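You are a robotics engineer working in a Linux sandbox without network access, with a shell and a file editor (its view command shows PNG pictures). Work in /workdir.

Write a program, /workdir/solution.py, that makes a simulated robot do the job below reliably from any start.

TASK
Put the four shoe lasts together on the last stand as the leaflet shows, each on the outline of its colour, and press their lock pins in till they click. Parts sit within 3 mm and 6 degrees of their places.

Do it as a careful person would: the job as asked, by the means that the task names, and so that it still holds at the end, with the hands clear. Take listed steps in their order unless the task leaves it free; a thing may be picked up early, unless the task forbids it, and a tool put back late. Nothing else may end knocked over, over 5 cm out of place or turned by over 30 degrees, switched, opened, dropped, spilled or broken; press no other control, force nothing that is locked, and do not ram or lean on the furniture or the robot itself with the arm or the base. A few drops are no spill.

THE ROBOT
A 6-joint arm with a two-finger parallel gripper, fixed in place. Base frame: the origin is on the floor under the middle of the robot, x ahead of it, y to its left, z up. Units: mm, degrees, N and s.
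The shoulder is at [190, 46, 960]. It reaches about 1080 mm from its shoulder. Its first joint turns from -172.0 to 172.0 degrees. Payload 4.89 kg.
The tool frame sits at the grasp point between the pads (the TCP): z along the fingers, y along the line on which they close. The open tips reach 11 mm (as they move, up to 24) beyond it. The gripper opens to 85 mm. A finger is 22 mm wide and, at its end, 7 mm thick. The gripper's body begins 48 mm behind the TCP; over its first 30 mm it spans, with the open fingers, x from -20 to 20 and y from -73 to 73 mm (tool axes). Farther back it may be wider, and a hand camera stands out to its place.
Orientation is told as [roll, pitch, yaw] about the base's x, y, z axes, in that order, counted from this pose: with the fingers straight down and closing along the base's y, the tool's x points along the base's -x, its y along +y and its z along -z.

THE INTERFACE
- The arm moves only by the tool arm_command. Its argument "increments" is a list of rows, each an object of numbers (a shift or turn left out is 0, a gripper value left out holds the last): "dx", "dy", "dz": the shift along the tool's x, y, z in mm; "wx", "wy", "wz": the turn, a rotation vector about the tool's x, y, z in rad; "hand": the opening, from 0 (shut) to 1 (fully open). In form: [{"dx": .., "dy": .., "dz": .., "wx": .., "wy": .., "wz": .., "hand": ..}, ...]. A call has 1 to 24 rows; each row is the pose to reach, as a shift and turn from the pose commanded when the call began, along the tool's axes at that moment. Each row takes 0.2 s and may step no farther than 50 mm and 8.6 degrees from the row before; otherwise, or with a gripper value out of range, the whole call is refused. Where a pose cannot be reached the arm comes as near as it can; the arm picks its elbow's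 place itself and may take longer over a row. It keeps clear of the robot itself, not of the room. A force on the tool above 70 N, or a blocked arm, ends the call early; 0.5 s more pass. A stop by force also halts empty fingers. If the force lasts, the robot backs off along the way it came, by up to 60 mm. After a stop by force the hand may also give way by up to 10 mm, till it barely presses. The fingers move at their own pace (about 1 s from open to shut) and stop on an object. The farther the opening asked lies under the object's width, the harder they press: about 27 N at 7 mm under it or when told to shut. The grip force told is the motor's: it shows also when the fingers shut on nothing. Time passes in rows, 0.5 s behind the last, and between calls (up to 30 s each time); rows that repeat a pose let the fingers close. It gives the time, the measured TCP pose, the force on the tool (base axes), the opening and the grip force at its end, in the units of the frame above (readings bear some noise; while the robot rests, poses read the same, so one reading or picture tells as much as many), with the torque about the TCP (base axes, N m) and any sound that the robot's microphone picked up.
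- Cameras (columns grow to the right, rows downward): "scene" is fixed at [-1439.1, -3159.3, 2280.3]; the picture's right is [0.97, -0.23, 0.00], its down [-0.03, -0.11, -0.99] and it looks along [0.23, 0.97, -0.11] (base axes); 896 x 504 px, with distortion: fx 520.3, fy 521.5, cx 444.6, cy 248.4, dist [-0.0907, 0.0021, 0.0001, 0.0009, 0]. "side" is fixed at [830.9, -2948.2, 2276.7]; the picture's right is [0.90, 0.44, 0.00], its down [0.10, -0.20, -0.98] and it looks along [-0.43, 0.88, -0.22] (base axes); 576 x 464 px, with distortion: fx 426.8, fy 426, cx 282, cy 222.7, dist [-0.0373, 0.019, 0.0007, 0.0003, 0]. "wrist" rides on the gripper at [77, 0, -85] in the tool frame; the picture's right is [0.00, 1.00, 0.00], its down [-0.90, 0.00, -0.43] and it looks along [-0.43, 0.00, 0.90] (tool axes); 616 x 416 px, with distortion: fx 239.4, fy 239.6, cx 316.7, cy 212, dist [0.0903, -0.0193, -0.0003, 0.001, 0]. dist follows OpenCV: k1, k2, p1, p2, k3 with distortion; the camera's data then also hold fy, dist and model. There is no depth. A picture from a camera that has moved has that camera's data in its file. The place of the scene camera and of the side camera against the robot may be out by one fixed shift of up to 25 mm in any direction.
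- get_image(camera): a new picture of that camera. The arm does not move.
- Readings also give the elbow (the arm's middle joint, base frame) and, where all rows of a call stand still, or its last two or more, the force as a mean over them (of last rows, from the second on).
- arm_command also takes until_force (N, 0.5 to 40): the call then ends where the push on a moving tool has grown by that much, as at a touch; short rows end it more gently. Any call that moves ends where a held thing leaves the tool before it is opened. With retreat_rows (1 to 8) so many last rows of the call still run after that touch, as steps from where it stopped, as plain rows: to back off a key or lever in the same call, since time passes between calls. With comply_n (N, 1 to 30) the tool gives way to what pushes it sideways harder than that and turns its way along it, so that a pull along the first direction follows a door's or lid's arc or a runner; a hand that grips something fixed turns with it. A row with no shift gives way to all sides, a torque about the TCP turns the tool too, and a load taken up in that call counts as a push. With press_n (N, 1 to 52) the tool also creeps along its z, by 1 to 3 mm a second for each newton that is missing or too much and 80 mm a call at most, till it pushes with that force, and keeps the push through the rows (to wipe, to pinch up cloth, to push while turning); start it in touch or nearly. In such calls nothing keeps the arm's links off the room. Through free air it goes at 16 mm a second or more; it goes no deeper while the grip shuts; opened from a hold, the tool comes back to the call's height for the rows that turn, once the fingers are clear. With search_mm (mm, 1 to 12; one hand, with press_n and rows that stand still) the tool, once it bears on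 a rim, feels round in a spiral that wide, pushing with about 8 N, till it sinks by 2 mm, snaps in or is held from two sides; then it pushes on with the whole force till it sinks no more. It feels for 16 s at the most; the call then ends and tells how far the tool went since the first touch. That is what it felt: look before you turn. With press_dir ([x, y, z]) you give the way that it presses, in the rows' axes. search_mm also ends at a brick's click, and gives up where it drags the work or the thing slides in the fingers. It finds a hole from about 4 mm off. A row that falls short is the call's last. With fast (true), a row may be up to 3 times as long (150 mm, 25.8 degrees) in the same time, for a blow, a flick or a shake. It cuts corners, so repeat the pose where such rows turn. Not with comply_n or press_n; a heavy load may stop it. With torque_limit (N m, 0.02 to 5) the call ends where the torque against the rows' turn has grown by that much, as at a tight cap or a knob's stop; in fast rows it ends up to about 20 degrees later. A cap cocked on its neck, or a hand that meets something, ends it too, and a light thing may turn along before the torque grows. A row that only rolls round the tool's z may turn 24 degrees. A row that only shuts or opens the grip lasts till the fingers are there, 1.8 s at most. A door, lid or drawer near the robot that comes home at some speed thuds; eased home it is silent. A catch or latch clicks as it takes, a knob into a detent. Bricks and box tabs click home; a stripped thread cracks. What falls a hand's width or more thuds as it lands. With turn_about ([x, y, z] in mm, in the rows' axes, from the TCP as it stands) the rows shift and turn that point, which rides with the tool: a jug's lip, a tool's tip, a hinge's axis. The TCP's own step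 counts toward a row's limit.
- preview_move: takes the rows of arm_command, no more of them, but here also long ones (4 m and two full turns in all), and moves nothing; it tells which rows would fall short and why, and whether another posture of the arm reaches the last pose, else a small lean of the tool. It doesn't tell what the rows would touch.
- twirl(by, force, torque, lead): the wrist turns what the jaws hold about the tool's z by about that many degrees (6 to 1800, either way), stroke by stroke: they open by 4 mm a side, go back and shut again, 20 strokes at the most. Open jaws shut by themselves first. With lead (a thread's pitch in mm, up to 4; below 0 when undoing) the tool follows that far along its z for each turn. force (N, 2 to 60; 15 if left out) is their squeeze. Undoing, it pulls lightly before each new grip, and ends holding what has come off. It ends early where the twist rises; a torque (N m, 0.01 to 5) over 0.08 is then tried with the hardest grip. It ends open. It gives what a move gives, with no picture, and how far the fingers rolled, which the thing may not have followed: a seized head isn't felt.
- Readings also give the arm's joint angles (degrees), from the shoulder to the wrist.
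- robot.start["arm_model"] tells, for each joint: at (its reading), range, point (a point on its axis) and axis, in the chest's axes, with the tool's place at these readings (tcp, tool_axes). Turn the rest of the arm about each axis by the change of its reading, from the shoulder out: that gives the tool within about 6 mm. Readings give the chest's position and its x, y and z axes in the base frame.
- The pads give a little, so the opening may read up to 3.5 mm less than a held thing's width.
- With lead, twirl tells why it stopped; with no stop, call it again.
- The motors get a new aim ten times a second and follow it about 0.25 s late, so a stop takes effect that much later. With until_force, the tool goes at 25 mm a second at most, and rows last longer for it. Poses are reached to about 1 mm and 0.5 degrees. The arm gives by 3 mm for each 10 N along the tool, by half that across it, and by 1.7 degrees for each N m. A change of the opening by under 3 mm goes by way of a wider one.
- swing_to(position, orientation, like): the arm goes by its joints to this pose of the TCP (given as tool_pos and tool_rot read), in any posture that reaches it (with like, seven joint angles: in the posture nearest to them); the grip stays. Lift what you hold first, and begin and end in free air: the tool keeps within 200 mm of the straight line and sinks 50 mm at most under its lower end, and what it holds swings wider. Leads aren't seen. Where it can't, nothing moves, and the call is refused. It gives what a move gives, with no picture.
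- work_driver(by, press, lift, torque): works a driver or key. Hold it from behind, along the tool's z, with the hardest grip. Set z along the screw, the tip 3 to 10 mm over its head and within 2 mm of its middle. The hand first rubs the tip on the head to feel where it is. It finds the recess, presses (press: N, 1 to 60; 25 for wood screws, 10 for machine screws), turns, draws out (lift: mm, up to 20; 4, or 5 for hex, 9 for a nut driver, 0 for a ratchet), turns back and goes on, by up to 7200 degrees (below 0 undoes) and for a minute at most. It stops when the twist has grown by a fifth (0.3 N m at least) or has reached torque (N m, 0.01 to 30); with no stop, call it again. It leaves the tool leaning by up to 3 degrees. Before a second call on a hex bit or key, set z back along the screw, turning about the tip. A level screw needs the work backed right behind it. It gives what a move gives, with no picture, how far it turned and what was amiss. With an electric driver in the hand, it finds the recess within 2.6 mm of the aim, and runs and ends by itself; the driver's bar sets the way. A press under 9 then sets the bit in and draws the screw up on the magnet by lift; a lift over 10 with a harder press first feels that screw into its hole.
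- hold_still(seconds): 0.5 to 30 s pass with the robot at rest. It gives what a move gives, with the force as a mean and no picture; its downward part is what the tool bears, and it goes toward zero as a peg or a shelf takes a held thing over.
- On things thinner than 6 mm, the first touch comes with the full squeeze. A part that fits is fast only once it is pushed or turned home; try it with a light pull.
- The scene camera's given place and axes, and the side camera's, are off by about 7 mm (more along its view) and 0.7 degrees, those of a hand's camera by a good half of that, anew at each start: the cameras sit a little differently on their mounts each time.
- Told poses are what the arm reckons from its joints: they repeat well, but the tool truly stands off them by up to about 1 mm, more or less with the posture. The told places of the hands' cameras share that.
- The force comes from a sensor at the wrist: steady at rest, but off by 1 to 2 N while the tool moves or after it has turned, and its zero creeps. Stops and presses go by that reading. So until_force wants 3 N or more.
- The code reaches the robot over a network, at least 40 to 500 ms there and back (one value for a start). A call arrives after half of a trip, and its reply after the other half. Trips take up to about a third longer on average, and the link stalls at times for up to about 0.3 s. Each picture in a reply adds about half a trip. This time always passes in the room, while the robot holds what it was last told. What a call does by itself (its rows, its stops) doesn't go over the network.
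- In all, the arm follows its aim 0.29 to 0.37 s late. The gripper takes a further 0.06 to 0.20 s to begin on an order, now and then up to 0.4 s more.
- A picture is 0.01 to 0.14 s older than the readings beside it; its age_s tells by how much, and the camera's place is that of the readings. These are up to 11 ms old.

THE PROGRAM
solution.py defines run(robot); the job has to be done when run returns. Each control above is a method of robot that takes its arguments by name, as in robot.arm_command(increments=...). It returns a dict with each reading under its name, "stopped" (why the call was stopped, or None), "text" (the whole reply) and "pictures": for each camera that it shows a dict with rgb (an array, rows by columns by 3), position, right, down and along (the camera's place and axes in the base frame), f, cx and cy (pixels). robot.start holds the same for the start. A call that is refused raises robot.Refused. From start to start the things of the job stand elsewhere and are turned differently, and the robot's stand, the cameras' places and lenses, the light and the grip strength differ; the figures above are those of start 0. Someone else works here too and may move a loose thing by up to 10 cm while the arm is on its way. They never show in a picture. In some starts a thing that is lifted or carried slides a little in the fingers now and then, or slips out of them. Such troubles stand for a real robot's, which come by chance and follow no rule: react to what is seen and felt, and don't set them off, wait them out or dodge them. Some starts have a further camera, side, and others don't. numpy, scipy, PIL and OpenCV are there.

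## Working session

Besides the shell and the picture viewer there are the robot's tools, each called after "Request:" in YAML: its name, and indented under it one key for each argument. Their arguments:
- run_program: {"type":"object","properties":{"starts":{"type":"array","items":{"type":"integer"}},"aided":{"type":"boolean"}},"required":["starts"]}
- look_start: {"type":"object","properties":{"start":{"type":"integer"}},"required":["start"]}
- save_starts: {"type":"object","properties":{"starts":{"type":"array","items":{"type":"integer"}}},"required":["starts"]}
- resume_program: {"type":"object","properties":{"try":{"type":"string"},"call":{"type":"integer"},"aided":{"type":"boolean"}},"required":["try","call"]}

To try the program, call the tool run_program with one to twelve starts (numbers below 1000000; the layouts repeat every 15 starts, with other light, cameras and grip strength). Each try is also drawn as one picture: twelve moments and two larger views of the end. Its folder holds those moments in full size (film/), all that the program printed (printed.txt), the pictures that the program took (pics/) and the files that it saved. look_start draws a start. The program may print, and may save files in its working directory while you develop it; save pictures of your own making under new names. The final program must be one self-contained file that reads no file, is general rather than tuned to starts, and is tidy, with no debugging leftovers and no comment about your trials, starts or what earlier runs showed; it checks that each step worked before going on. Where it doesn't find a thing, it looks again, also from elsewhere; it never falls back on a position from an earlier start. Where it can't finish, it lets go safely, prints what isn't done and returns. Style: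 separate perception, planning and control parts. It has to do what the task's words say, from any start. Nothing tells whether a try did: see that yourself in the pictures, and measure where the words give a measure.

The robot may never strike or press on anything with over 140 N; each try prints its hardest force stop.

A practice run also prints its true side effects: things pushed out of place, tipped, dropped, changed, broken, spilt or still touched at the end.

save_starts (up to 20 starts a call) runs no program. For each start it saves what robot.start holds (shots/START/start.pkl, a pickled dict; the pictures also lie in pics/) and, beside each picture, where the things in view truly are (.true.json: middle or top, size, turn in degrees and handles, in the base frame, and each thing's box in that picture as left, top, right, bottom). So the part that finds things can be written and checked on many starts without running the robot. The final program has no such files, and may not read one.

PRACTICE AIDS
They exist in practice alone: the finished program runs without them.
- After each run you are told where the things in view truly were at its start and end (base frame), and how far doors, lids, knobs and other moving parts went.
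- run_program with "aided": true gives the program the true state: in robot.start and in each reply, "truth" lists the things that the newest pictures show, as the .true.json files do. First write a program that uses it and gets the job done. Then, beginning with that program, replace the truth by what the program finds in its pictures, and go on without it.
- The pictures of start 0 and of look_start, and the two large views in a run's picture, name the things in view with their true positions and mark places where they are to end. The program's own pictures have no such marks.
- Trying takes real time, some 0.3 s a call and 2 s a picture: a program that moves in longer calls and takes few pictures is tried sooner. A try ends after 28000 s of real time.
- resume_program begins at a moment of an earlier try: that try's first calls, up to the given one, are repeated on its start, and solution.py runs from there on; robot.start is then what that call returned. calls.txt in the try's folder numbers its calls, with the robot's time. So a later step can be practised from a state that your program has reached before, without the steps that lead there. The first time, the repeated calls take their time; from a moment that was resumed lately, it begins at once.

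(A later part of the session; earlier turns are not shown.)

View /workdir/m.png

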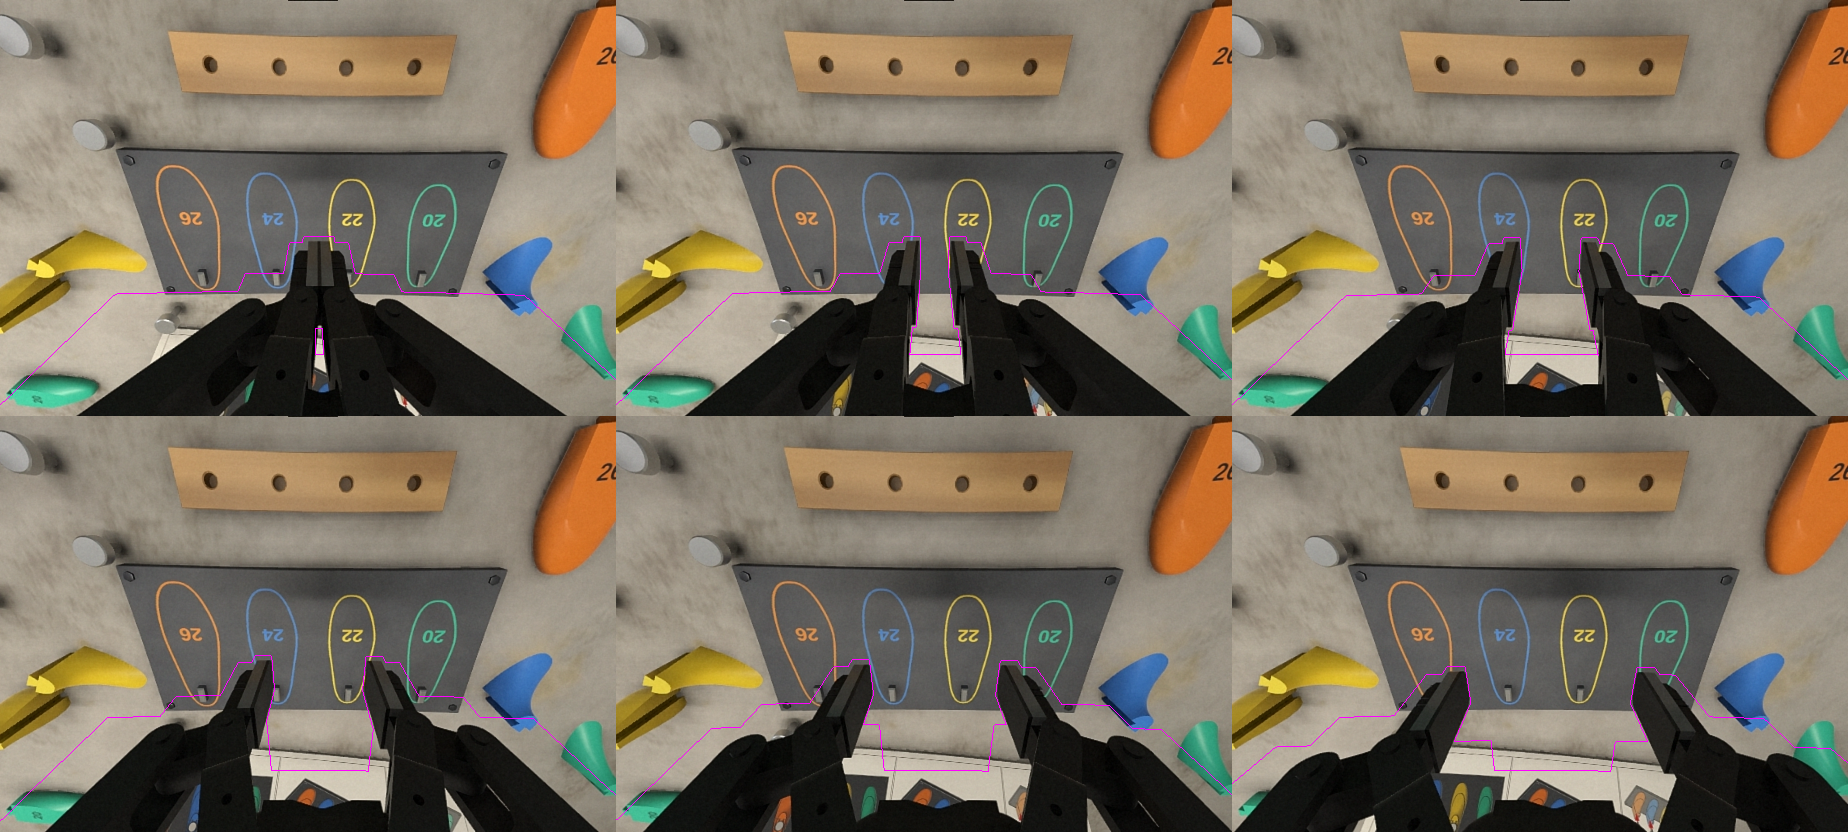

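```bash
cd /workdir && ls -la . src dev runs && cat build.sh && cat src/10_head.py src/20_models.py
```

```text
.:
total 8280
drwxr-xr-x  8 agent agent    4096 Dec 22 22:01 .
drwxr-xr-x 22 root  root     4096 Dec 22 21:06 ..
-rwxr-xr-x  1 agent agent     203 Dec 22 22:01 build.sh
drwxr-xr-x  2 agent agent    4096 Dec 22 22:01 dev
-rw-r--r--  1 agent agent 2233686 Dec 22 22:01 m.png
-rw-r--r--  1 agent agent 2356971 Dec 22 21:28 m2.png
-rw-r--r--  1 agent agent 1387500 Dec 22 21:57 m_f.png
-rw-r--r--  1 agent agent 1247131 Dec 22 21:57 m_h.png
-rw-r--r--  1 agent agent 1173910 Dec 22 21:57 m_i.png
drwxr-xr-x  2 agent agent    4096 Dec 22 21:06 pics
drwxr-xr-x  6 agent agent    4096 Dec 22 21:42 runs
drwxr-xr-x 17 agent agent    4096 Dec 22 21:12 shots
-rw-r--r--  1 agent agent   32599 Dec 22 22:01 solution.py
drwxr-xr-x  2 agent agent    4096 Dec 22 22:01 src
drwxr-xr-x  3 agent agent    4096 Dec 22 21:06 start0

dev:
total 244
drwxr-xr-x 2 agent agent  4096 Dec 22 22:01 .
drwxr-xr-x 8 agent agent  4096 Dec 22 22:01 ..
-rw-r--r-- 1 agent agent  2203 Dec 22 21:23 base.py
-rw-r--r-- 1 agent agent   208 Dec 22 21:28 c1.py
-rw-r--r-- 1 agent agent  2959 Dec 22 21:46 c2.py
-rw-r--r-- 1 agent agent  1849 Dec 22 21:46 c3.py
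-rw-r--r-- 1 agent agent 46434 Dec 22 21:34 cal12.pkl
-rw-r--r-- 1 agent agent 12717 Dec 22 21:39 cal12b.pkl
-rw-r--r-- 1 agent agent   292 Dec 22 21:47 cal12c.pkl
-rw-r--r-- 1 agent agent 32599 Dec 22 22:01 core.py
-rw-r--r-- 1 agent agent  1285 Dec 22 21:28 crop.py
-rw-r--r-- 1 agent agent   712 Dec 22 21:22 e1.py
-rw-r--r-- 1 agent agent  1454 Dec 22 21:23 e2.py
-rw-r--r-- 1 agent agent  1552 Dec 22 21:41 e3.py
-rw-r--r-- 1 agent agent   822 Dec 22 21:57 f.txt
-rw-r--r-- 1 agent agent   822 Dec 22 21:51 fc.txt
-rw-r--r-- 1 agent agent   822 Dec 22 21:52 fg.txt
-rw-r--r-- 1 agent agent   823 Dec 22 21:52 fh.txt
-rw-r--r-- 1 agent agent   822 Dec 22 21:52 fl.txt
-rw-r--r-- 1 agent agent   712 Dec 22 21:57 h.txt
-rw-r--r-- 1 agent agent   712 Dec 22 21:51 hc.txt
-rw-r--r-- 1 agent agent   707 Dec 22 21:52 hg.txt
-rw-r--r-- 1 agent agent   710 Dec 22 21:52 hh.txt
-rw-r--r-- 1 agent agent   710 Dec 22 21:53 hl.txt
-rw-r--r-- 1 agent agent   672 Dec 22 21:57 i.txt
-rw-r--r-- 1 agent agent   672 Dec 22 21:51 ic.txt
-rw-r--r-- 1 agent agent   670 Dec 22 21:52 ig.txt
-rw-r--r-- 1 agent agent   670 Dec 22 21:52 ih.txt
-rw-r--r-- 1 agent agent   671 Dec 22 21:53 il.txt
-rw-r--r-- 1 agent agent   726 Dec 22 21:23 mont.py
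-rw-r--r-- 1 agent agent  1763 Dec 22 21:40 s1.py
-rw-r--r-- 1 agent agent  7805 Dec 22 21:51 s2.py
-rw-r--r-- 1 agent agent  1054 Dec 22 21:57 shape_f.pkl
-rw-r--r-- 1 agent agent   998 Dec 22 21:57 shape_h.pkl
-rw-r--r-- 1 agent agent   942 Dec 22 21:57 shape_i.pkl
-rw-r--r-- 1 agent agent  1214 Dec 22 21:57 t1.py
-rw-r--r-- 1 agent agent   889 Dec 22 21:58 t2.py
-rw-r--r-- 1 agent agent  1378 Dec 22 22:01 t3.py
-rw-r--r-- 1 agent agent  1825 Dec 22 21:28 vis.py

runs:
total 24
drwxr-xr-x 6 agent agent 4096 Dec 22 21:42 .
drwxr-xr-x 8 agent agent 4096 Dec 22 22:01 ..
drwxr-xr-x 3 agent agent 4096 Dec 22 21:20 002_start12
drwxr-xr-x 4 agent agent 4096 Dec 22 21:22 003_start12
drwxr-xr-x 4 agent agent 4096 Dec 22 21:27 004_start12
drwxr-xr-x 4 agent agent 4096 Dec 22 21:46 005_start12

src:
total 52
drwxr-xr-x 2 agent agent 4096 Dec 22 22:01 .
drwxr-xr-x 8 agent agent 4096 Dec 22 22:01 ..
-rw-r--r-- 1 agent agent 3380 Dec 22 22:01 10_head.py
-rw-r--r-- 1 agent agent 7487 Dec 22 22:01 20_models.py
-rw-r--r-- 1 agent agent 6092 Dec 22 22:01 30_view.py
-rw-r--r-- 1 agent agent 4933 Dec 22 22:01 35_stand.py
-rw-r--r-- 1 agent agent 4396 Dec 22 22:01 40_parts.py
-rw-r--r-- 1 agent agent 3931 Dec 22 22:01 60_kin.py
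-rw-r--r-- 1 agent agent 2380 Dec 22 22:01 70_arm.py
#!/bin/bash
# build.sh [extra dev files appended after the core]
cd /workdir; cat src/*.py > dev/core.py; cat dev/core.py "$@" > solution.py; python -c "import ast;ast.parse(open('solution.py').read())"
"""Assembles four shoe lasts on their stand: heels, foreparts, instep blocks, lock pins.

Lengths are in mm, angles in degrees and poses are 4 x 4 matrices in the base frame, unless
a name or a comment says otherwise. The file has five parts: geometry, models, perception,
planning and control.
"""
import itertools
from dataclasses import dataclass

import cv2
import numpy as np
from scipy import ndimage
from scipy.interpolate import CubicSpline
from scipy.optimize import least_squares
from scipy.spatial import ConvexHull, cKDTree
from scipy.spatial.transform import Rotation
from scipy.special import comb

# ======================================================================================
# Geometry
# ======================================================================================

UP = np.array([0.0, 0.0, 1.0])
FINGERS_DOWN = np.diag([-1.0, 1.0, -1.0])


def rotation(x=0.0, y=0.0, z=0.0):
    """The matrix of a rotation vector."""
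    return cv2.Rodrigues(np.radians([x, y, z]))[0]


def rotation_vector(matrix):
    return Rotation.from_matrix(matrix).as_rotvec(degrees=True)


def frame(position=(0.0, 0.0, 0.0), axes=np.eye(3)):
    pose = np.eye(4)
    pose[:3, :3], pose[:3, 3] = axes, position
    return pose


def inverse(pose):
    return frame(-pose[:3, :3].T @ pose[:3, 3], pose[:3, :3].T)


def apply(pose, points):
    return np.asarray(points) @ pose[:3, :3].T + pose[:3, 3]


def shifted(pose, shift):
    return frame(shift) @ pose


def nudged(pose, step, pivot):
    """The pose turned about the pivot by step[3:] and shifted by step[:3]."""
    turn = rotation(*step[3:])
    return frame(pivot + step[:3] - turn @ pivot, turn) @ pose


def step_between(old, new, pivot):
    """The step for which nudged(old, step, pivot) is new."""
    change = new @ inverse(old)
    return np.r_[apply(change, pivot) - pivot, rotation_vector(change[:3, :3])]


def length(vector):
    return np.linalg.norm(vector, axis=-1)


def unit(vector):
    return vector / np.maximum(length(vector), 1e-9)[..., None]


def angle_between(a, b):
    return np.degrees(np.arccos(np.clip(unit(a) @ unit(b), -1, 1)))


def heading(vector):
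    return np.degrees(np.arctan2(vector[1], vector[0]))


def wrapped(angle):
    return (angle + 180) % 360 - 180


def least_turn(a, b):
    """The rotation vector that takes direction a to direction b by the shortest way."""
    axis = np.cross(a, b)
    if length(axis) < 1e-9:
        axis = np.cross(a, [1.0, 0.3, 0.1])
    return unit(axis) * angle_between(a, b)


def tilt_of(pose):
    return angle_between(pose[:3, 2], UP)


def tool_axes(yaw, lean=0.0, towards=0.0):
    """Fingers down and turned by yaw, then with their tips leant towards a heading."""
    return rotation(*(rotation(z=towards) @ [0, -lean, 0])) @ rotation(z=yaw) @ FINGERS_DOWN


def box_corners(low, high):
    return np.array(list(itertools.product(*zip(low, high))), float)


def box_points(low, high, spacing):
    """A lattice that fills a box, its faces included."""
    ticks = [np.linspace(a, b, int(np.ceil((b - a) / spacing)) + 1) for a, b in zip(low, high)]
    return np.stack(np.meshgrid(*ticks, indexing="ij"), -1).reshape(-1, len(ticks))


def circle(radius, z, count=32):
    angle = np.linspace(0, 2 * np.pi, count, endpoint=False)
    return np.c_[radius * np.cos(angle), radius * np.sin(angle), np.full(count, float(z))]


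# ======================================================================================
# Models
# ======================================================================================
# A last part's frame lies under the middle of its joint face: x to the toe, z up. A pin's
# frame lies at its tip. The stand's frame lies on its top, amid the four joint faces.

COLOURS = ("green", "yellow", "blue", "orange")
KINDS = ("heel", "forepart", "instep")
HUE = {"green": 160, "yellow": 51, "blue": 214, "orange": 23}
SCALE = {"green": 134 / 150, "yellow": 142 / 150, "blue": 1.0, "orange": 158 / 150}
PLACE_Y = {"green": -132.0, "yellow": -44.0, "blue": 44.0, "orange": 132.0}

STAND_BOX = ((-55, -184, -12), (124, 184, 0))
OUTLINE = [
    (104.3, 1.7), (103.8, 8.5), (100.1, 15.7), (89.3, 22.2), (70.6, 25.9), (49.4, 26.5),
    (30.3, 24.9), (14.2, 22.5), (-0.8, 20.4), (-16.9, 18.0), (-31.7, 14.1), (-41.1, 8.3),
    (-44.3, 1.7), (-43.2, -5.1), (-36.8, -11.7), (-22.9, -16.7), (-5.5, -19.8), (11.9, -22.1),
    (30.3, -24.9), (51.8, -26.1), (71.3, -22.9), (85.9, -17.6), (96.6, -11.6), (102.2, -5.0)]

# Level sections of the 150 mm last: height, length, Bezier weights of the half width.
SECTIONS = {
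    "heel": [
        (0, 38.56, 15.34, 14.43, 13.70, 16.28), (3, 41.72, 18.39, 17.28, 16.81, 20.00),
        (9, 44.22, 20.36, 19.07, 18.36, 22.70), (18, 44.97, 20.98, 19.73, 19.19, 23.68),
        (30, 42.59, 19.25, 18.98, 18.82, 23.62), (43, 40.59, 16.49, 17.46, 17.30, 22.95),
        (56, 38.50, 13.31, 14.89, 14.44, 20.42), (68, 37.42, 11.84, 14.10, 13.67, 19.39)],
    "forepart": [
        (0, 103.23, 14.78, 15.76, 24.57, 33.50, 25.04, 39.29),
        (2, 105.35, 17.59, 18.92, 27.50, 35.81, 27.12, 42.91),
        (6, 105.55, 19.82, 21.09, 29.02, 36.71, 28.30, 44.53),
        (11, 103.60, 20.64, 22.25, 29.01, 35.98, 28.35, 44.14),
        (16, 93.97, 20.92, 22.46, 27.33, 33.71, 26.90, 41.52),
        (19.5, 84.39, 21.02, 23.03, 24.81, 31.38, 25.52, 38.20),
        (22, 76.05, 20.63, 22.46, 23.44, 29.55, 23.77, 35.73)],
    "instep": [
        (0, 74.68, 20.30, 24.41, 25.21, 32.42), (4, 63.72, 19.94, 22.16, 23.01, 28.68),
        (10, 49.44, 18.72, 19.76, 20.18, 24.67), (18, 34.91, 17.06, 17.31, 17.18, 20.73),
        (27, 24.30, 14.89, 14.63, 14.17, 17.26), (37, 17.54, 12.74, 12.28, 11.40, 14.28),
        (46, 15.21, 11.71, 11.89, 10.54, 13.23)]}
LEVELS = {"heel": (0, 1, 3, 6, 10, 15, 22, 30, 38, 46, 54, 61, 68),
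          "forepart": (0, 1, 2.5, 5, 8, 11, 14, 16, 18, 20, 21, 22),
          "instep": (0, 2, 5, 9, 13, 18, 23, 28, 33, 38, 42, 46)}
TOE_SWING = CubicSpline([0, 45, 62, 80, 106], [0, 0.04, 0.6, 2.2, 4.05], bc_type="natural")
TONGUE_DEPTH, TONGUE_ROOT, TONGUE_TIP = 8.07, 4.06, 6.82
PIN_HOLE = np.array([-16.7, 0.0, 68.0])
PIN_SHANK, PIN_LENGTH, PIN_RADIUS, SHANK_RADIUS = 21.0, 31.0, 12.5, 4.6

CAMERA_ON_TOOL = frame((76.8, 0.0, -84.6), rotation(z=90) @ rotation(x=-25.5))


class Shape:
    """A solid made of convex pieces, each a set of indices into the points."""

    def __init__(self, rings, extra=None):
        ends = np.cumsum([0] + [len(ring) for ring in rings])
        self.pieces = [np.arange(a, b) for a, b in zip(ends, ends[2:])]
        self.points = np.vstack(rings)
        if extra is not None:
            self.pieces.append(len(self.points) + np.arange(len(extra)))
            self.points = np.vstack([self.points, extra])
        hulls = [ConvexHull(self.points[piece], qhull_options="QJ") for piece in self.pieces]
        lattice = box_points(self.points.min(0) + 0.1, self.points.max(0) - 0.1, 2.0)
        depth = np.full(len(lattice), np.inf)
        for hull in hulls:
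            near = np.abs(lattice[:, 2] - hull.points[:, 2].mean()) <= np.ptp(hull.points[:, 2])
            outside = (lattice[near] @ hull.equations[:, :3].T + hull.equations[:, 3]).max(1)
            depth[near] = np.minimum(depth[near], outside)
        solid = lattice[depth <= 0]
        self.centre = solid.mean(0)
        self.radius = length(self.points - self.centre).max()
        self.dense = np.vstack([self.points, solid])
        self.cloud = self.dense[np.unique(np.round(self.dense / 4.5), axis=0, return_index=True)[1]]


def last_part_shape(kind, scale):
    table = np.array(SECTIONS[kind], float)
    angle = np.linspace(-np.pi / 2, np.pi / 2, 41)
    along, degree = np.cos(angle), table.shape[1] - 3
    bezier = np.array([comb(degree, k) * along ** k * (1 - along) ** (degree - k)
                       for k in range(degree + 1)])
    section_at = CubicSpline(table[:, 0], table[:, 1:], bc_type="natural")
    rings = []
    for z in LEVELS[kind]:
        section = section_at(z)
        x, y = section[0] * along, section[1:] @ bezier * np.sin(angle)
        x, y = (-x, y) if kind == "heel" else (x, y + TOE_SWING(x))
        rings.append(np.c_[scale * x, scale * y, np.full(len(x), float(z))])
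    if kind == "heel":
        return Shape(rings)
    tongue = [(x, side * y, z) for z, bevel in ((0, 1), (1, 0), (LEVELS[kind][-1], 0))
              for x, y in ((0, TONGUE_ROOT - bevel), (bevel - TONGUE_DEPTH, TONGUE_TIP - 1.4 * bevel))
              for side in (-1, 1)]
    return Shape(rings, np.array(tongue, float))


def pin_shape():
    profile = [(SHANK_RADIUS - 1, 0), (SHANK_RADIUS, 1), (SHANK_RADIUS, PIN_SHANK - 0.1),
               (PIN_RADIUS, PIN_SHANK), (PIN_RADIUS, PIN_LENGTH - 1.2), (PIN_RADIUS - 1.2, PIN_LENGTH)]
    return Shape([circle(radius, z) for radius, z in profile])


SHAPES = {(kind, colour): last_part_shape(kind, SCALE[colour])
          for kind in KINDS for colour in COLOURS}
SHAPES["pin", None] = pin_shape()


def outline_points(colour, count):
    """Evenly spread points of a painted outline, in the stand's frame."""
    curve = CubicSpline(np.linspace(0, 1, len(OUTLINE) + 1), OUTLINE + OUTLINE[:1], bc_type="periodic")
    fine = np.linspace(0, 1, 400)
    way = np.r_[0, np.cumsum(length(np.diff(curve(fine), axis=0)))]
    flat = curve(np.interp(np.linspace(0, way[-1], count, endpoint=False), way, fine))
    return np.c_[flat * SCALE[colour] + [0, PLACE_Y[colour]], np.zeros(count)]


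OUTLINES = {colour: outline_points(colour, 120) for colour in COLOURS}


@dataclass(eq=False)
class Part:
    kind: str
    colour: object
    pose: np.ndarray
    placed: bool = False

    @property
    def shape(self):
        return SHAPES[self.kind, self.colour]

    @property
    def centre(self):
        return apply(self.pose, self.shape.centre)

    @property
    def points(self):
        return apply(self.pose, self.shape.points)

    def at(self, pose):
        return Part(self.kind, self.colour, pose, self.placed)


def finger_reach(gap):
    """How far the finger tips stand beyond the TCP at this opening."""
    return 24.0 - 57.0 + np.sqrt(57.0 ** 2 - (gap / 2 - 6.0) ** 2)


def finger_boxes(gap):
    """Boxes in the tool frame round the pads, the fingers' backs and their links."""
    tip, inner = finger_reach(gap), gap / 2
    right = [((-11, inner, tip - 38), (11, inner + 8, tip)),
             ((-11, inner, tip - 38), (11, inner + 15, tip - 6)),
             ((-14, inner + 2, tip - 56), (14, inner + 30, tip - 34)),
             ((-20, min(inner + 2, 18), -78), (20, max(inner + 32, 66), tip - 50))]
    return right + [((a[0], -b[1], a[2]), (b[0], -a[1], b[2])) for a, b in right]


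BODY_BOXES = [((-20, -40, -78), (20, 40, -48)), ((-40, -48, -190), (40, 48, -72)),
              ((-66, -26, -150), (-38, 26, -88)), ((38, -20, -135), (100, 20, -76))]
```

```bash
cd /workdir && cat src/30_view.py src/35_stand.py src/40_parts.py
```

```text
# ======================================================================================
# Perception: pictures
# ======================================================================================

def sample(image, pixels):
    """Interpolated values of an image at an array of rows of pixels."""
    pixels = pixels.astype(np.float32)
    return cv2.remap(image, pixels[..., 0], pixels[..., 1], cv2.INTER_LINEAR,
                     borderMode=cv2.BORDER_REPLICATE)


def fill_hull(mask, pixels, value=1):
    hull = cv2.convexHull(np.round(np.clip(pixels, -1e4, 1e4) * 16).astype(np.int32))
    cv2.fillConvexPoly(mask, hull, value, shift=4)


def grown(mask, pixels):
    disc = cv2.getStructuringElement(cv2.MORPH_ELLIPSE, (2 * pixels + 1, 2 * pixels + 1))
    return cv2.dilate(mask.astype(np.uint8), disc) > 0


class View:
    """A picture of the wrist camera, with its lens, its true pose and its colours."""

    def __init__(self, picture, gap, mount_error=np.eye(4)):
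        left, _, right = np.linalg.svd(np.c_[picture["right"], picture["down"], picture["along"]])
        self.told_pose = frame(picture["position"], left @ right)
        self.tool = self.told_pose @ inverse(CAMERA_ON_TOOL)
        self.focus = np.array([picture["f"], picture.get("fy", picture["f"])])
        self.middle = np.array([picture["cx"], picture["cy"]])
        self.distortion = np.array(picture.get("dist", np.zeros(5)), float)
        self.gap, self.rgb = gap, np.asarray(picture["rgb"])
        self.size = np.array(self.rgb.shape[1::-1])
        self._split_colours()
        self.set_mount_error(mount_error)

    def _split_colours(self):
        """Brightness and a two-channel chroma, with the camera's colour cast taken out."""
        rgb = self.rgb.astype(np.float32)
        some = rgb[::4, ::4].reshape(-1, 3)
        greys = some[(some.max(1) > 60) & (some.max(1) < 248) & (np.ptp(some, axis=1) < 0.28 * some.max(1))]
        if len(greys) > 200:
            rgb /= np.median(greys / greys.mean(1, keepdims=True), axis=0)
        self.grey = rgb.mean(2)
        self.chroma = rgb @ np.array([[1, 0], [-0.5, 0.866], [-0.5, -0.866]], np.float32)

    def set_mount_error(self, mount_error):
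        self.pose = self.told_pose @ mount_error
        self.eye = self.pose[:3, 3]
        hand = np.zeros(self.grey.shape, np.uint8)
        for box in finger_boxes(self.gap) + BODY_BOXES[:1]:
            corners = apply(self.tool, box_points(*box, 12.0))
            fill_hull(hand, self.project(corners[self.depth(corners) > 15]))
        self.hand = hand > 0

    def depth(self, points):
        return (points - self.eye) @ self.pose[:3, 2]

    def project(self, points):
        local = (points - self.eye) @ self.pose[:3, :3]
        depth = np.maximum(local[..., 2], 1.0)
        x, y = local[..., 0] / depth, local[..., 1] / depth
        k1, k2, p1, p2, k3 = self.distortion
        r2 = np.minimum(x * x + y * y, 3.0)
        gain = 1 + r2 * (k1 + r2 * (k2 + r2 * k3)) + 2 * np.clip(p1 * y + p2 * x, -0.1, 0.1)
        return np.stack([x * gain + p2 * r2, y * gain + p1 * r2], -1) * self.focus + self.middle

    def rays(self, pixels):
        bent = (np.reshape(pixels, (-1, 1, 2)) - self.middle) / self.focus
        flat = cv2.undistortPoints(bent, np.eye(3), self.distortion)[:, 0]
        return np.c_[flat, np.ones(len(flat))] @ self.pose[:3, :3].T

    def on_level(self, pixels, z):
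        """Where the pixels' rays meet a level plane; rays that miss it end far away."""
        rays = self.rays(pixels)
        return self.eye + rays * ((z - self.eye[2]) / np.minimum(rays[:, 2:], -1e-3))

    def shows(self, pixels, hidden=None, border=2):
        """Which pixels lie in the picture, and neither behind the hand nor in a mask."""
        inside = ((pixels >= border) & (pixels <= self.size - 1 - border)).all(-1)
        at = np.round(np.clip(pixels, 0, self.size - 1)).astype(int)
        blocked = self.hand if hidden is None else self.hand | hidden
        return inside & ~blocked[at[..., 1], at[..., 0]]

    def tint(self, colour, pixels=None):
        """The chroma along a colour's hue and across it, everywhere or at some pixels."""
        chroma = self.chroma if pixels is None else sample(self.chroma, pixels)
        turned = chroma @ rotation(z=HUE[colour])[:2, :2].astype(np.float32)
        return turned[..., 0], turned[..., 1]

    def colour_mask(self, colour):
        along, across = (cv2.blur(channel, (3, 3)) for channel in self.tint(colour))
        return (along > 12 + 0.2 * self.grey) & (np.abs(across) < 0.23 * along)

    def silhouette(self, part):
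        mask = np.zeros(self.grey.shape, np.uint8)
        points = part.points
        if self.depth(points).min() > 10:
            pixels = self.project(points)
            for piece in part.shape.pieces:
                fill_hull(mask, pixels[piece])
        return mask > 0

    def edge_rows(self, points, normals, pivot):
        """How far edge points move along their normals, in pixels, for each unit of a step."""
        moved = self.project(points + 0.01 * np.eye(3)[:, None]) - self.project(points)
        by_shift = (moved * normals).sum(-1).T / 0.01
        return np.c_[by_shift, np.radians(np.cross(points - pivot, by_shift))]


def profile_pixels(pixels, normals, offsets):
    return pixels[:, None] + normals[:, None] * offsets[:, None]


def peak_offsets(values, offsets, margin, half_width, floor):
    """Index and refined offset of each row's highest value, away from the row's ends."""
    index = values[:, margin:-margin].argmax(1) + margin
    around = index[:, None] + np.arange(-half_width, half_width + 1)
    near = np.take_along_axis(values, around, 1)
    weight = np.maximum(near - floor * near[:, half_width, None], 0) + 1e-9
    return index, (weight * offsets[around]).sum(1) / weight.sum(1)


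def normal_equations(rows, misses, tolerance):
    """Least-squares terms in which misses far beyond the tolerance count little."""
    weighted = rows / (1 + (misses / tolerance) ** 2)[:, None]
    return weighted.T @ rows, weighted.T @ misses


# ======================================================================================
# Perception: the stand and the camera's mount
# ======================================================================================

def painted_line_pixels(view, colour):
    """Pixels of thin lines of this colour on a dark ground."""
    ground = cv2.morphologyEx(view.grey, cv2.MORPH_OPEN, np.ones((7, 7), np.uint8))
    along, across = view.tint(colour)
    line = (view.grey > 1.15 * ground + 6) & (along > 16) & (np.abs(across) < 0.25 * along)
    solid = cv2.erode((along > 16).astype(np.uint8), np.ones((7, 7), np.uint8))
    return np.argwhere(line & ~grown(solid, 6) & ~view.hand)[:, ::-1].astype(float)


def vote_for_stand(view, heights):
    """The stand pose that most line pixels agree with, roughly, or None."""
    cell, cells = 8.0, 200
    lines = {colour: painted_line_pixels(view, colour) for colour in COLOURS}
    lines = {colour: px[::len(px) // 70 + 1] for colour, px in lines.items() if len(px) > 20}
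    if len(lines) < 2:
        return None
    best_votes, best = 0, None
    corner = view.eye[:2] - cell * cells / 2
    for z in heights:
        seen = {colour: view.on_level(px, z)[:, None, :2] - corner for colour, px in lines.items()}
        for yaw in range(0, 360, 3):
            axes = rotation(z=yaw)
            origins = np.vstack([(points - OUTLINES[colour][::3] @ axes[:2].T).reshape(-1, 2)
                                 for colour, points in seen.items()])
            at = np.floor(origins / cell).astype(int)
            at = at[((at >= 0) & (at < cells)).all(1)]
            votes = np.bincount(at[:, 0] * cells + at[:, 1], minlength=1)
            if votes.max() > best_votes:
                place = corner + cell * (np.array(divmod(votes.argmax(), cells)) + 0.5)
                best_votes, best = votes.max(), frame((*place, z), axes)
    return best


def outline_misses(view, stand, reach, hidden):
    """Outline points, their normals in the picture and how far off the painted lines run."""
    found = []
    offsets = np.arange(-reach - 5, reach + 5.1, 0.5)
    for colour, outline in OUTLINES.items():
        points = apply(stand, outline)
        pixels = view.project(points)
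        normals = unit(np.roll(pixels, 1, 0) - np.roll(pixels, -1, 0))[:, ::-1] * [1, -1]
        profile = profile_pixels(pixels, normals, offsets)
        along, across = view.tint(colour, profile)
        index, miss = peak_offsets(ndimage.gaussian_filter1d(along, 1.5), offsets, 10, 7, 0.4)
        row = np.arange(len(points))
        peak = along[row, index]
        good = ((peak > 14) & (np.abs(across[row, index]) < 0.35 * peak)
                & (np.abs(along[row, index - 10]) < 0.3 * peak)
                & (np.abs(along[row, index + 10]) < 0.3 * peak)
                & view.shows(profile, hidden).all(1) & (view.depth(points) > 60))
        found.append((points[good], normals[good], miss[good]))
    return [np.concatenate(column) for column in zip(*found)]


def fit_stand(view, stand, reaches=(8, 6, 4, 3, 2, 1.5, 1.5), hidden=None):
    """The stand's pose as one view shows it, the fit's weight matrix and its support."""
    for reach in reaches:
        points, normals, misses = outline_misses(view, stand, reach, hidden)
        weight, pull = normal_equations(view.edge_rows(points, normals, stand[:3, 3]), misses, reach / 3)
        stand = nudged(stand, np.linalg.solve(weight + np.diag([0.02] * 3 + [1.0] * 3), pull), stand[:3, 3])
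    return stand, weight, int((np.abs(misses) < 0.7).sum())


def find_stand(view, heights):
    """The stand's pose, level and good to a few mm, or None where the view doesn't show it."""
    guess = vote_for_stand(view, heights)
    if guess is None:
        return None
    stand, _, support = fit_stand(view, guess)
    if support < 220 or tilt_of(stand) > 5:
        return None
    return frame(stand[:3, 3], rotation(z=heading(stand[:3, 0])))


def calibrate(views, stand):
    """The camera's mount error and the stand's pose that make the views agree, or None."""
    arm_scatter = np.diag([0.2] * 3 + [0.06] * 3) ** 2
    fits = []
    for view in views:
        seen, weight, support = fit_stand(view, stand)
        if support > 150:
            scatter = 0.1 * np.linalg.inv(weight) + arm_scatter
            fits.append((view, inverse(view.pose) @ seen, np.linalg.cholesky(np.linalg.inv(scatter)).T))
    if len(fits) < 5:
        return None

    def unpack(x):
        return frame(x[:3], rotation(*x[3:6])), nudged(stand, x[6:], stand[:3, 3])

    def disagreement(x):
        error, pose = unpack(x)
        terms = [root @ step_between(pose, view.told_pose @ error @ local, pose[:3, 3])
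                 for view, local, root in fits]
        return np.concatenate(terms + [x[:3] / 6, x[3:6], np.degrees(pose[:2, 2]) / 0.08])

    return unpack(least_squares(disagreement, np.zeros(12), loss="soft_l1", f_scale=2.0).x)


# ======================================================================================
# Perception: coloured parts
# ======================================================================================

EDGE_INSET = 0.3  # pixels: colour fades just inside a part's true contour


def contour(view, part, spacing=2.0):
    """Points along a part's silhouette: in space, in the picture, and their outward normals."""
    points = part.points
    pixels = view.project(points)
    if view.depth(points).min() < 20 or (pixels.max(0) < 0).any() or (pixels.min(0) > view.size).any():
        return np.zeros((0, 3)), np.zeros((0, 2)), np.zeros((0, 2))
    corner, zoom = pixels.min(0) - 5, min(4.0, 1000 / np.ptp(pixels, axis=0).max())
    mask = np.zeros(((np.ptp(pixels, axis=0)[::-1] + 10) * zoom + 2).astype(int), np.uint8)
    hulls = [piece[cv2.convexHull(pixels[piece].astype(np.float32), returnPoints=False)[:, 0]]
             for piece in part.shape.pieces]
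    for hull in hulls:
        cv2.fillConvexPoly(mask, np.round((pixels[hull] - corner) * zoom * 16).astype(np.int32), 1, shift=4)
    start, end = np.concatenate(hulls), np.concatenate([np.roll(hull, -1) for hull in hulls])
    sides = pixels[end] - pixels[start]
    way = np.r_[0, np.cumsum(length(sides))]
    stations = np.arange(1e-3, way[-1], spacing)
    side = np.searchsorted(way, stations) - 1
    share = ((stations - way[side]) / np.diff(way)[side])[:, None]
    on_edge, along = pixels[start[side]] + share * sides[side], unit(sides[side])
    normals = along[:, ::-1] * [1, -1]

    def filled(offset):
        at = np.round((on_edge + offset - corner) * zoom).astype(int)
        return mask[at[:, 1], at[:, 0]] > 0

    keep = (~filled(0.45 * normals) & ~filled(1.5 * normals) & ~filled(3 * normals)
            & filled(1.5 * along - normals) & filled(-1.5 * along - normals))
    local = part.shape.points[start[side]] * (1 - share) + part.shape.points[end[side]] * share
    if part.kind == "heel":
        keep &= (local[:, 0] < -0.5) | (np.abs(local[:, 1]) > 6.5)
    return apply(part.pose, local[keep]), on_edge[keep], normals[keep]


def colour_edges(view, colour, pixels, normals, reach):
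    """How far along each normal the colour ends, and where such an edge was found at all."""
    offsets = np.arange(-reach - 3.5, reach + 3.6, 0.5)
    along, across = view.tint(colour, profile_pixels(pixels, normals, offsets))
    index, miss = peak_offsets(-ndimage.gaussian_filter1d(along, 1.0, order=1), offsets, 7, 4, 0.25)
    row = np.arange(len(pixels))
    inner, outer = along[row, index - 6], along[row, index + 6]
    good = (inner > 20) & (np.abs(across[row, index - 6]) < 0.3 * inner) & (outer < 0.45 * inner)
    return miss + EDGE_INSET, good


def part_misses(view, part, reach, hidden=None):
    """Edge rows and misses of a part's contour, and how many contour points are in view."""
    points, pixels, normals = contour(view, part)
    shown = view.shows(pixels + 3 * normals, hidden) & view.shows(pixels - 2 * normals, hidden)
    if shown.sum() < 4:
        return np.zeros((0, 6)), np.zeros(0), 0
    points, pixels, normals = points[shown], pixels[shown], normals[shown]
    misses, good = colour_edges(view, part.colour, pixels, normals, reach)
    return view.edge_rows(points[good], normals[good], part.centre), misses[good], len(points)


ON_ITS_BASE = np.array([50, 50, 0.02, 0.02, 0.02, 50])


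def fit_part(views, part, freedom=ON_ITS_BASE, reaches=(6, 4, 2.5, 1.5, 1.5), hidden=None):
    """The part moved onto its edges in the views, and the share of its contour that fits.

    freedom tells how far it is expected to shift and turn along and about each axis.
    """
    first, stiffness = part, np.diag(0.3 / np.asarray(freedom, float) ** 2)
    for reach in reaches:
        found = [part_misses(view, part, reach, mask)
                 for view, mask in zip(views, hidden or [None] * len(views))]
        rows, misses = (np.concatenate([item[k] for item in found]) for k in (0, 1))
        weight, pull = normal_equations(rows, misses, reach / 3)
        back = step_between(part.pose, first.pose, part.centre)
        step = np.linalg.solve(weight + stiffness + 0.05 * np.eye(6), pull + stiffness @ back)
        part = part.at(nudged(part.pose, step, part.centre))
    return part, (np.abs(misses - rows @ step) < 0.8).sum() / max(sum(item[2] for item in found), 25)
```

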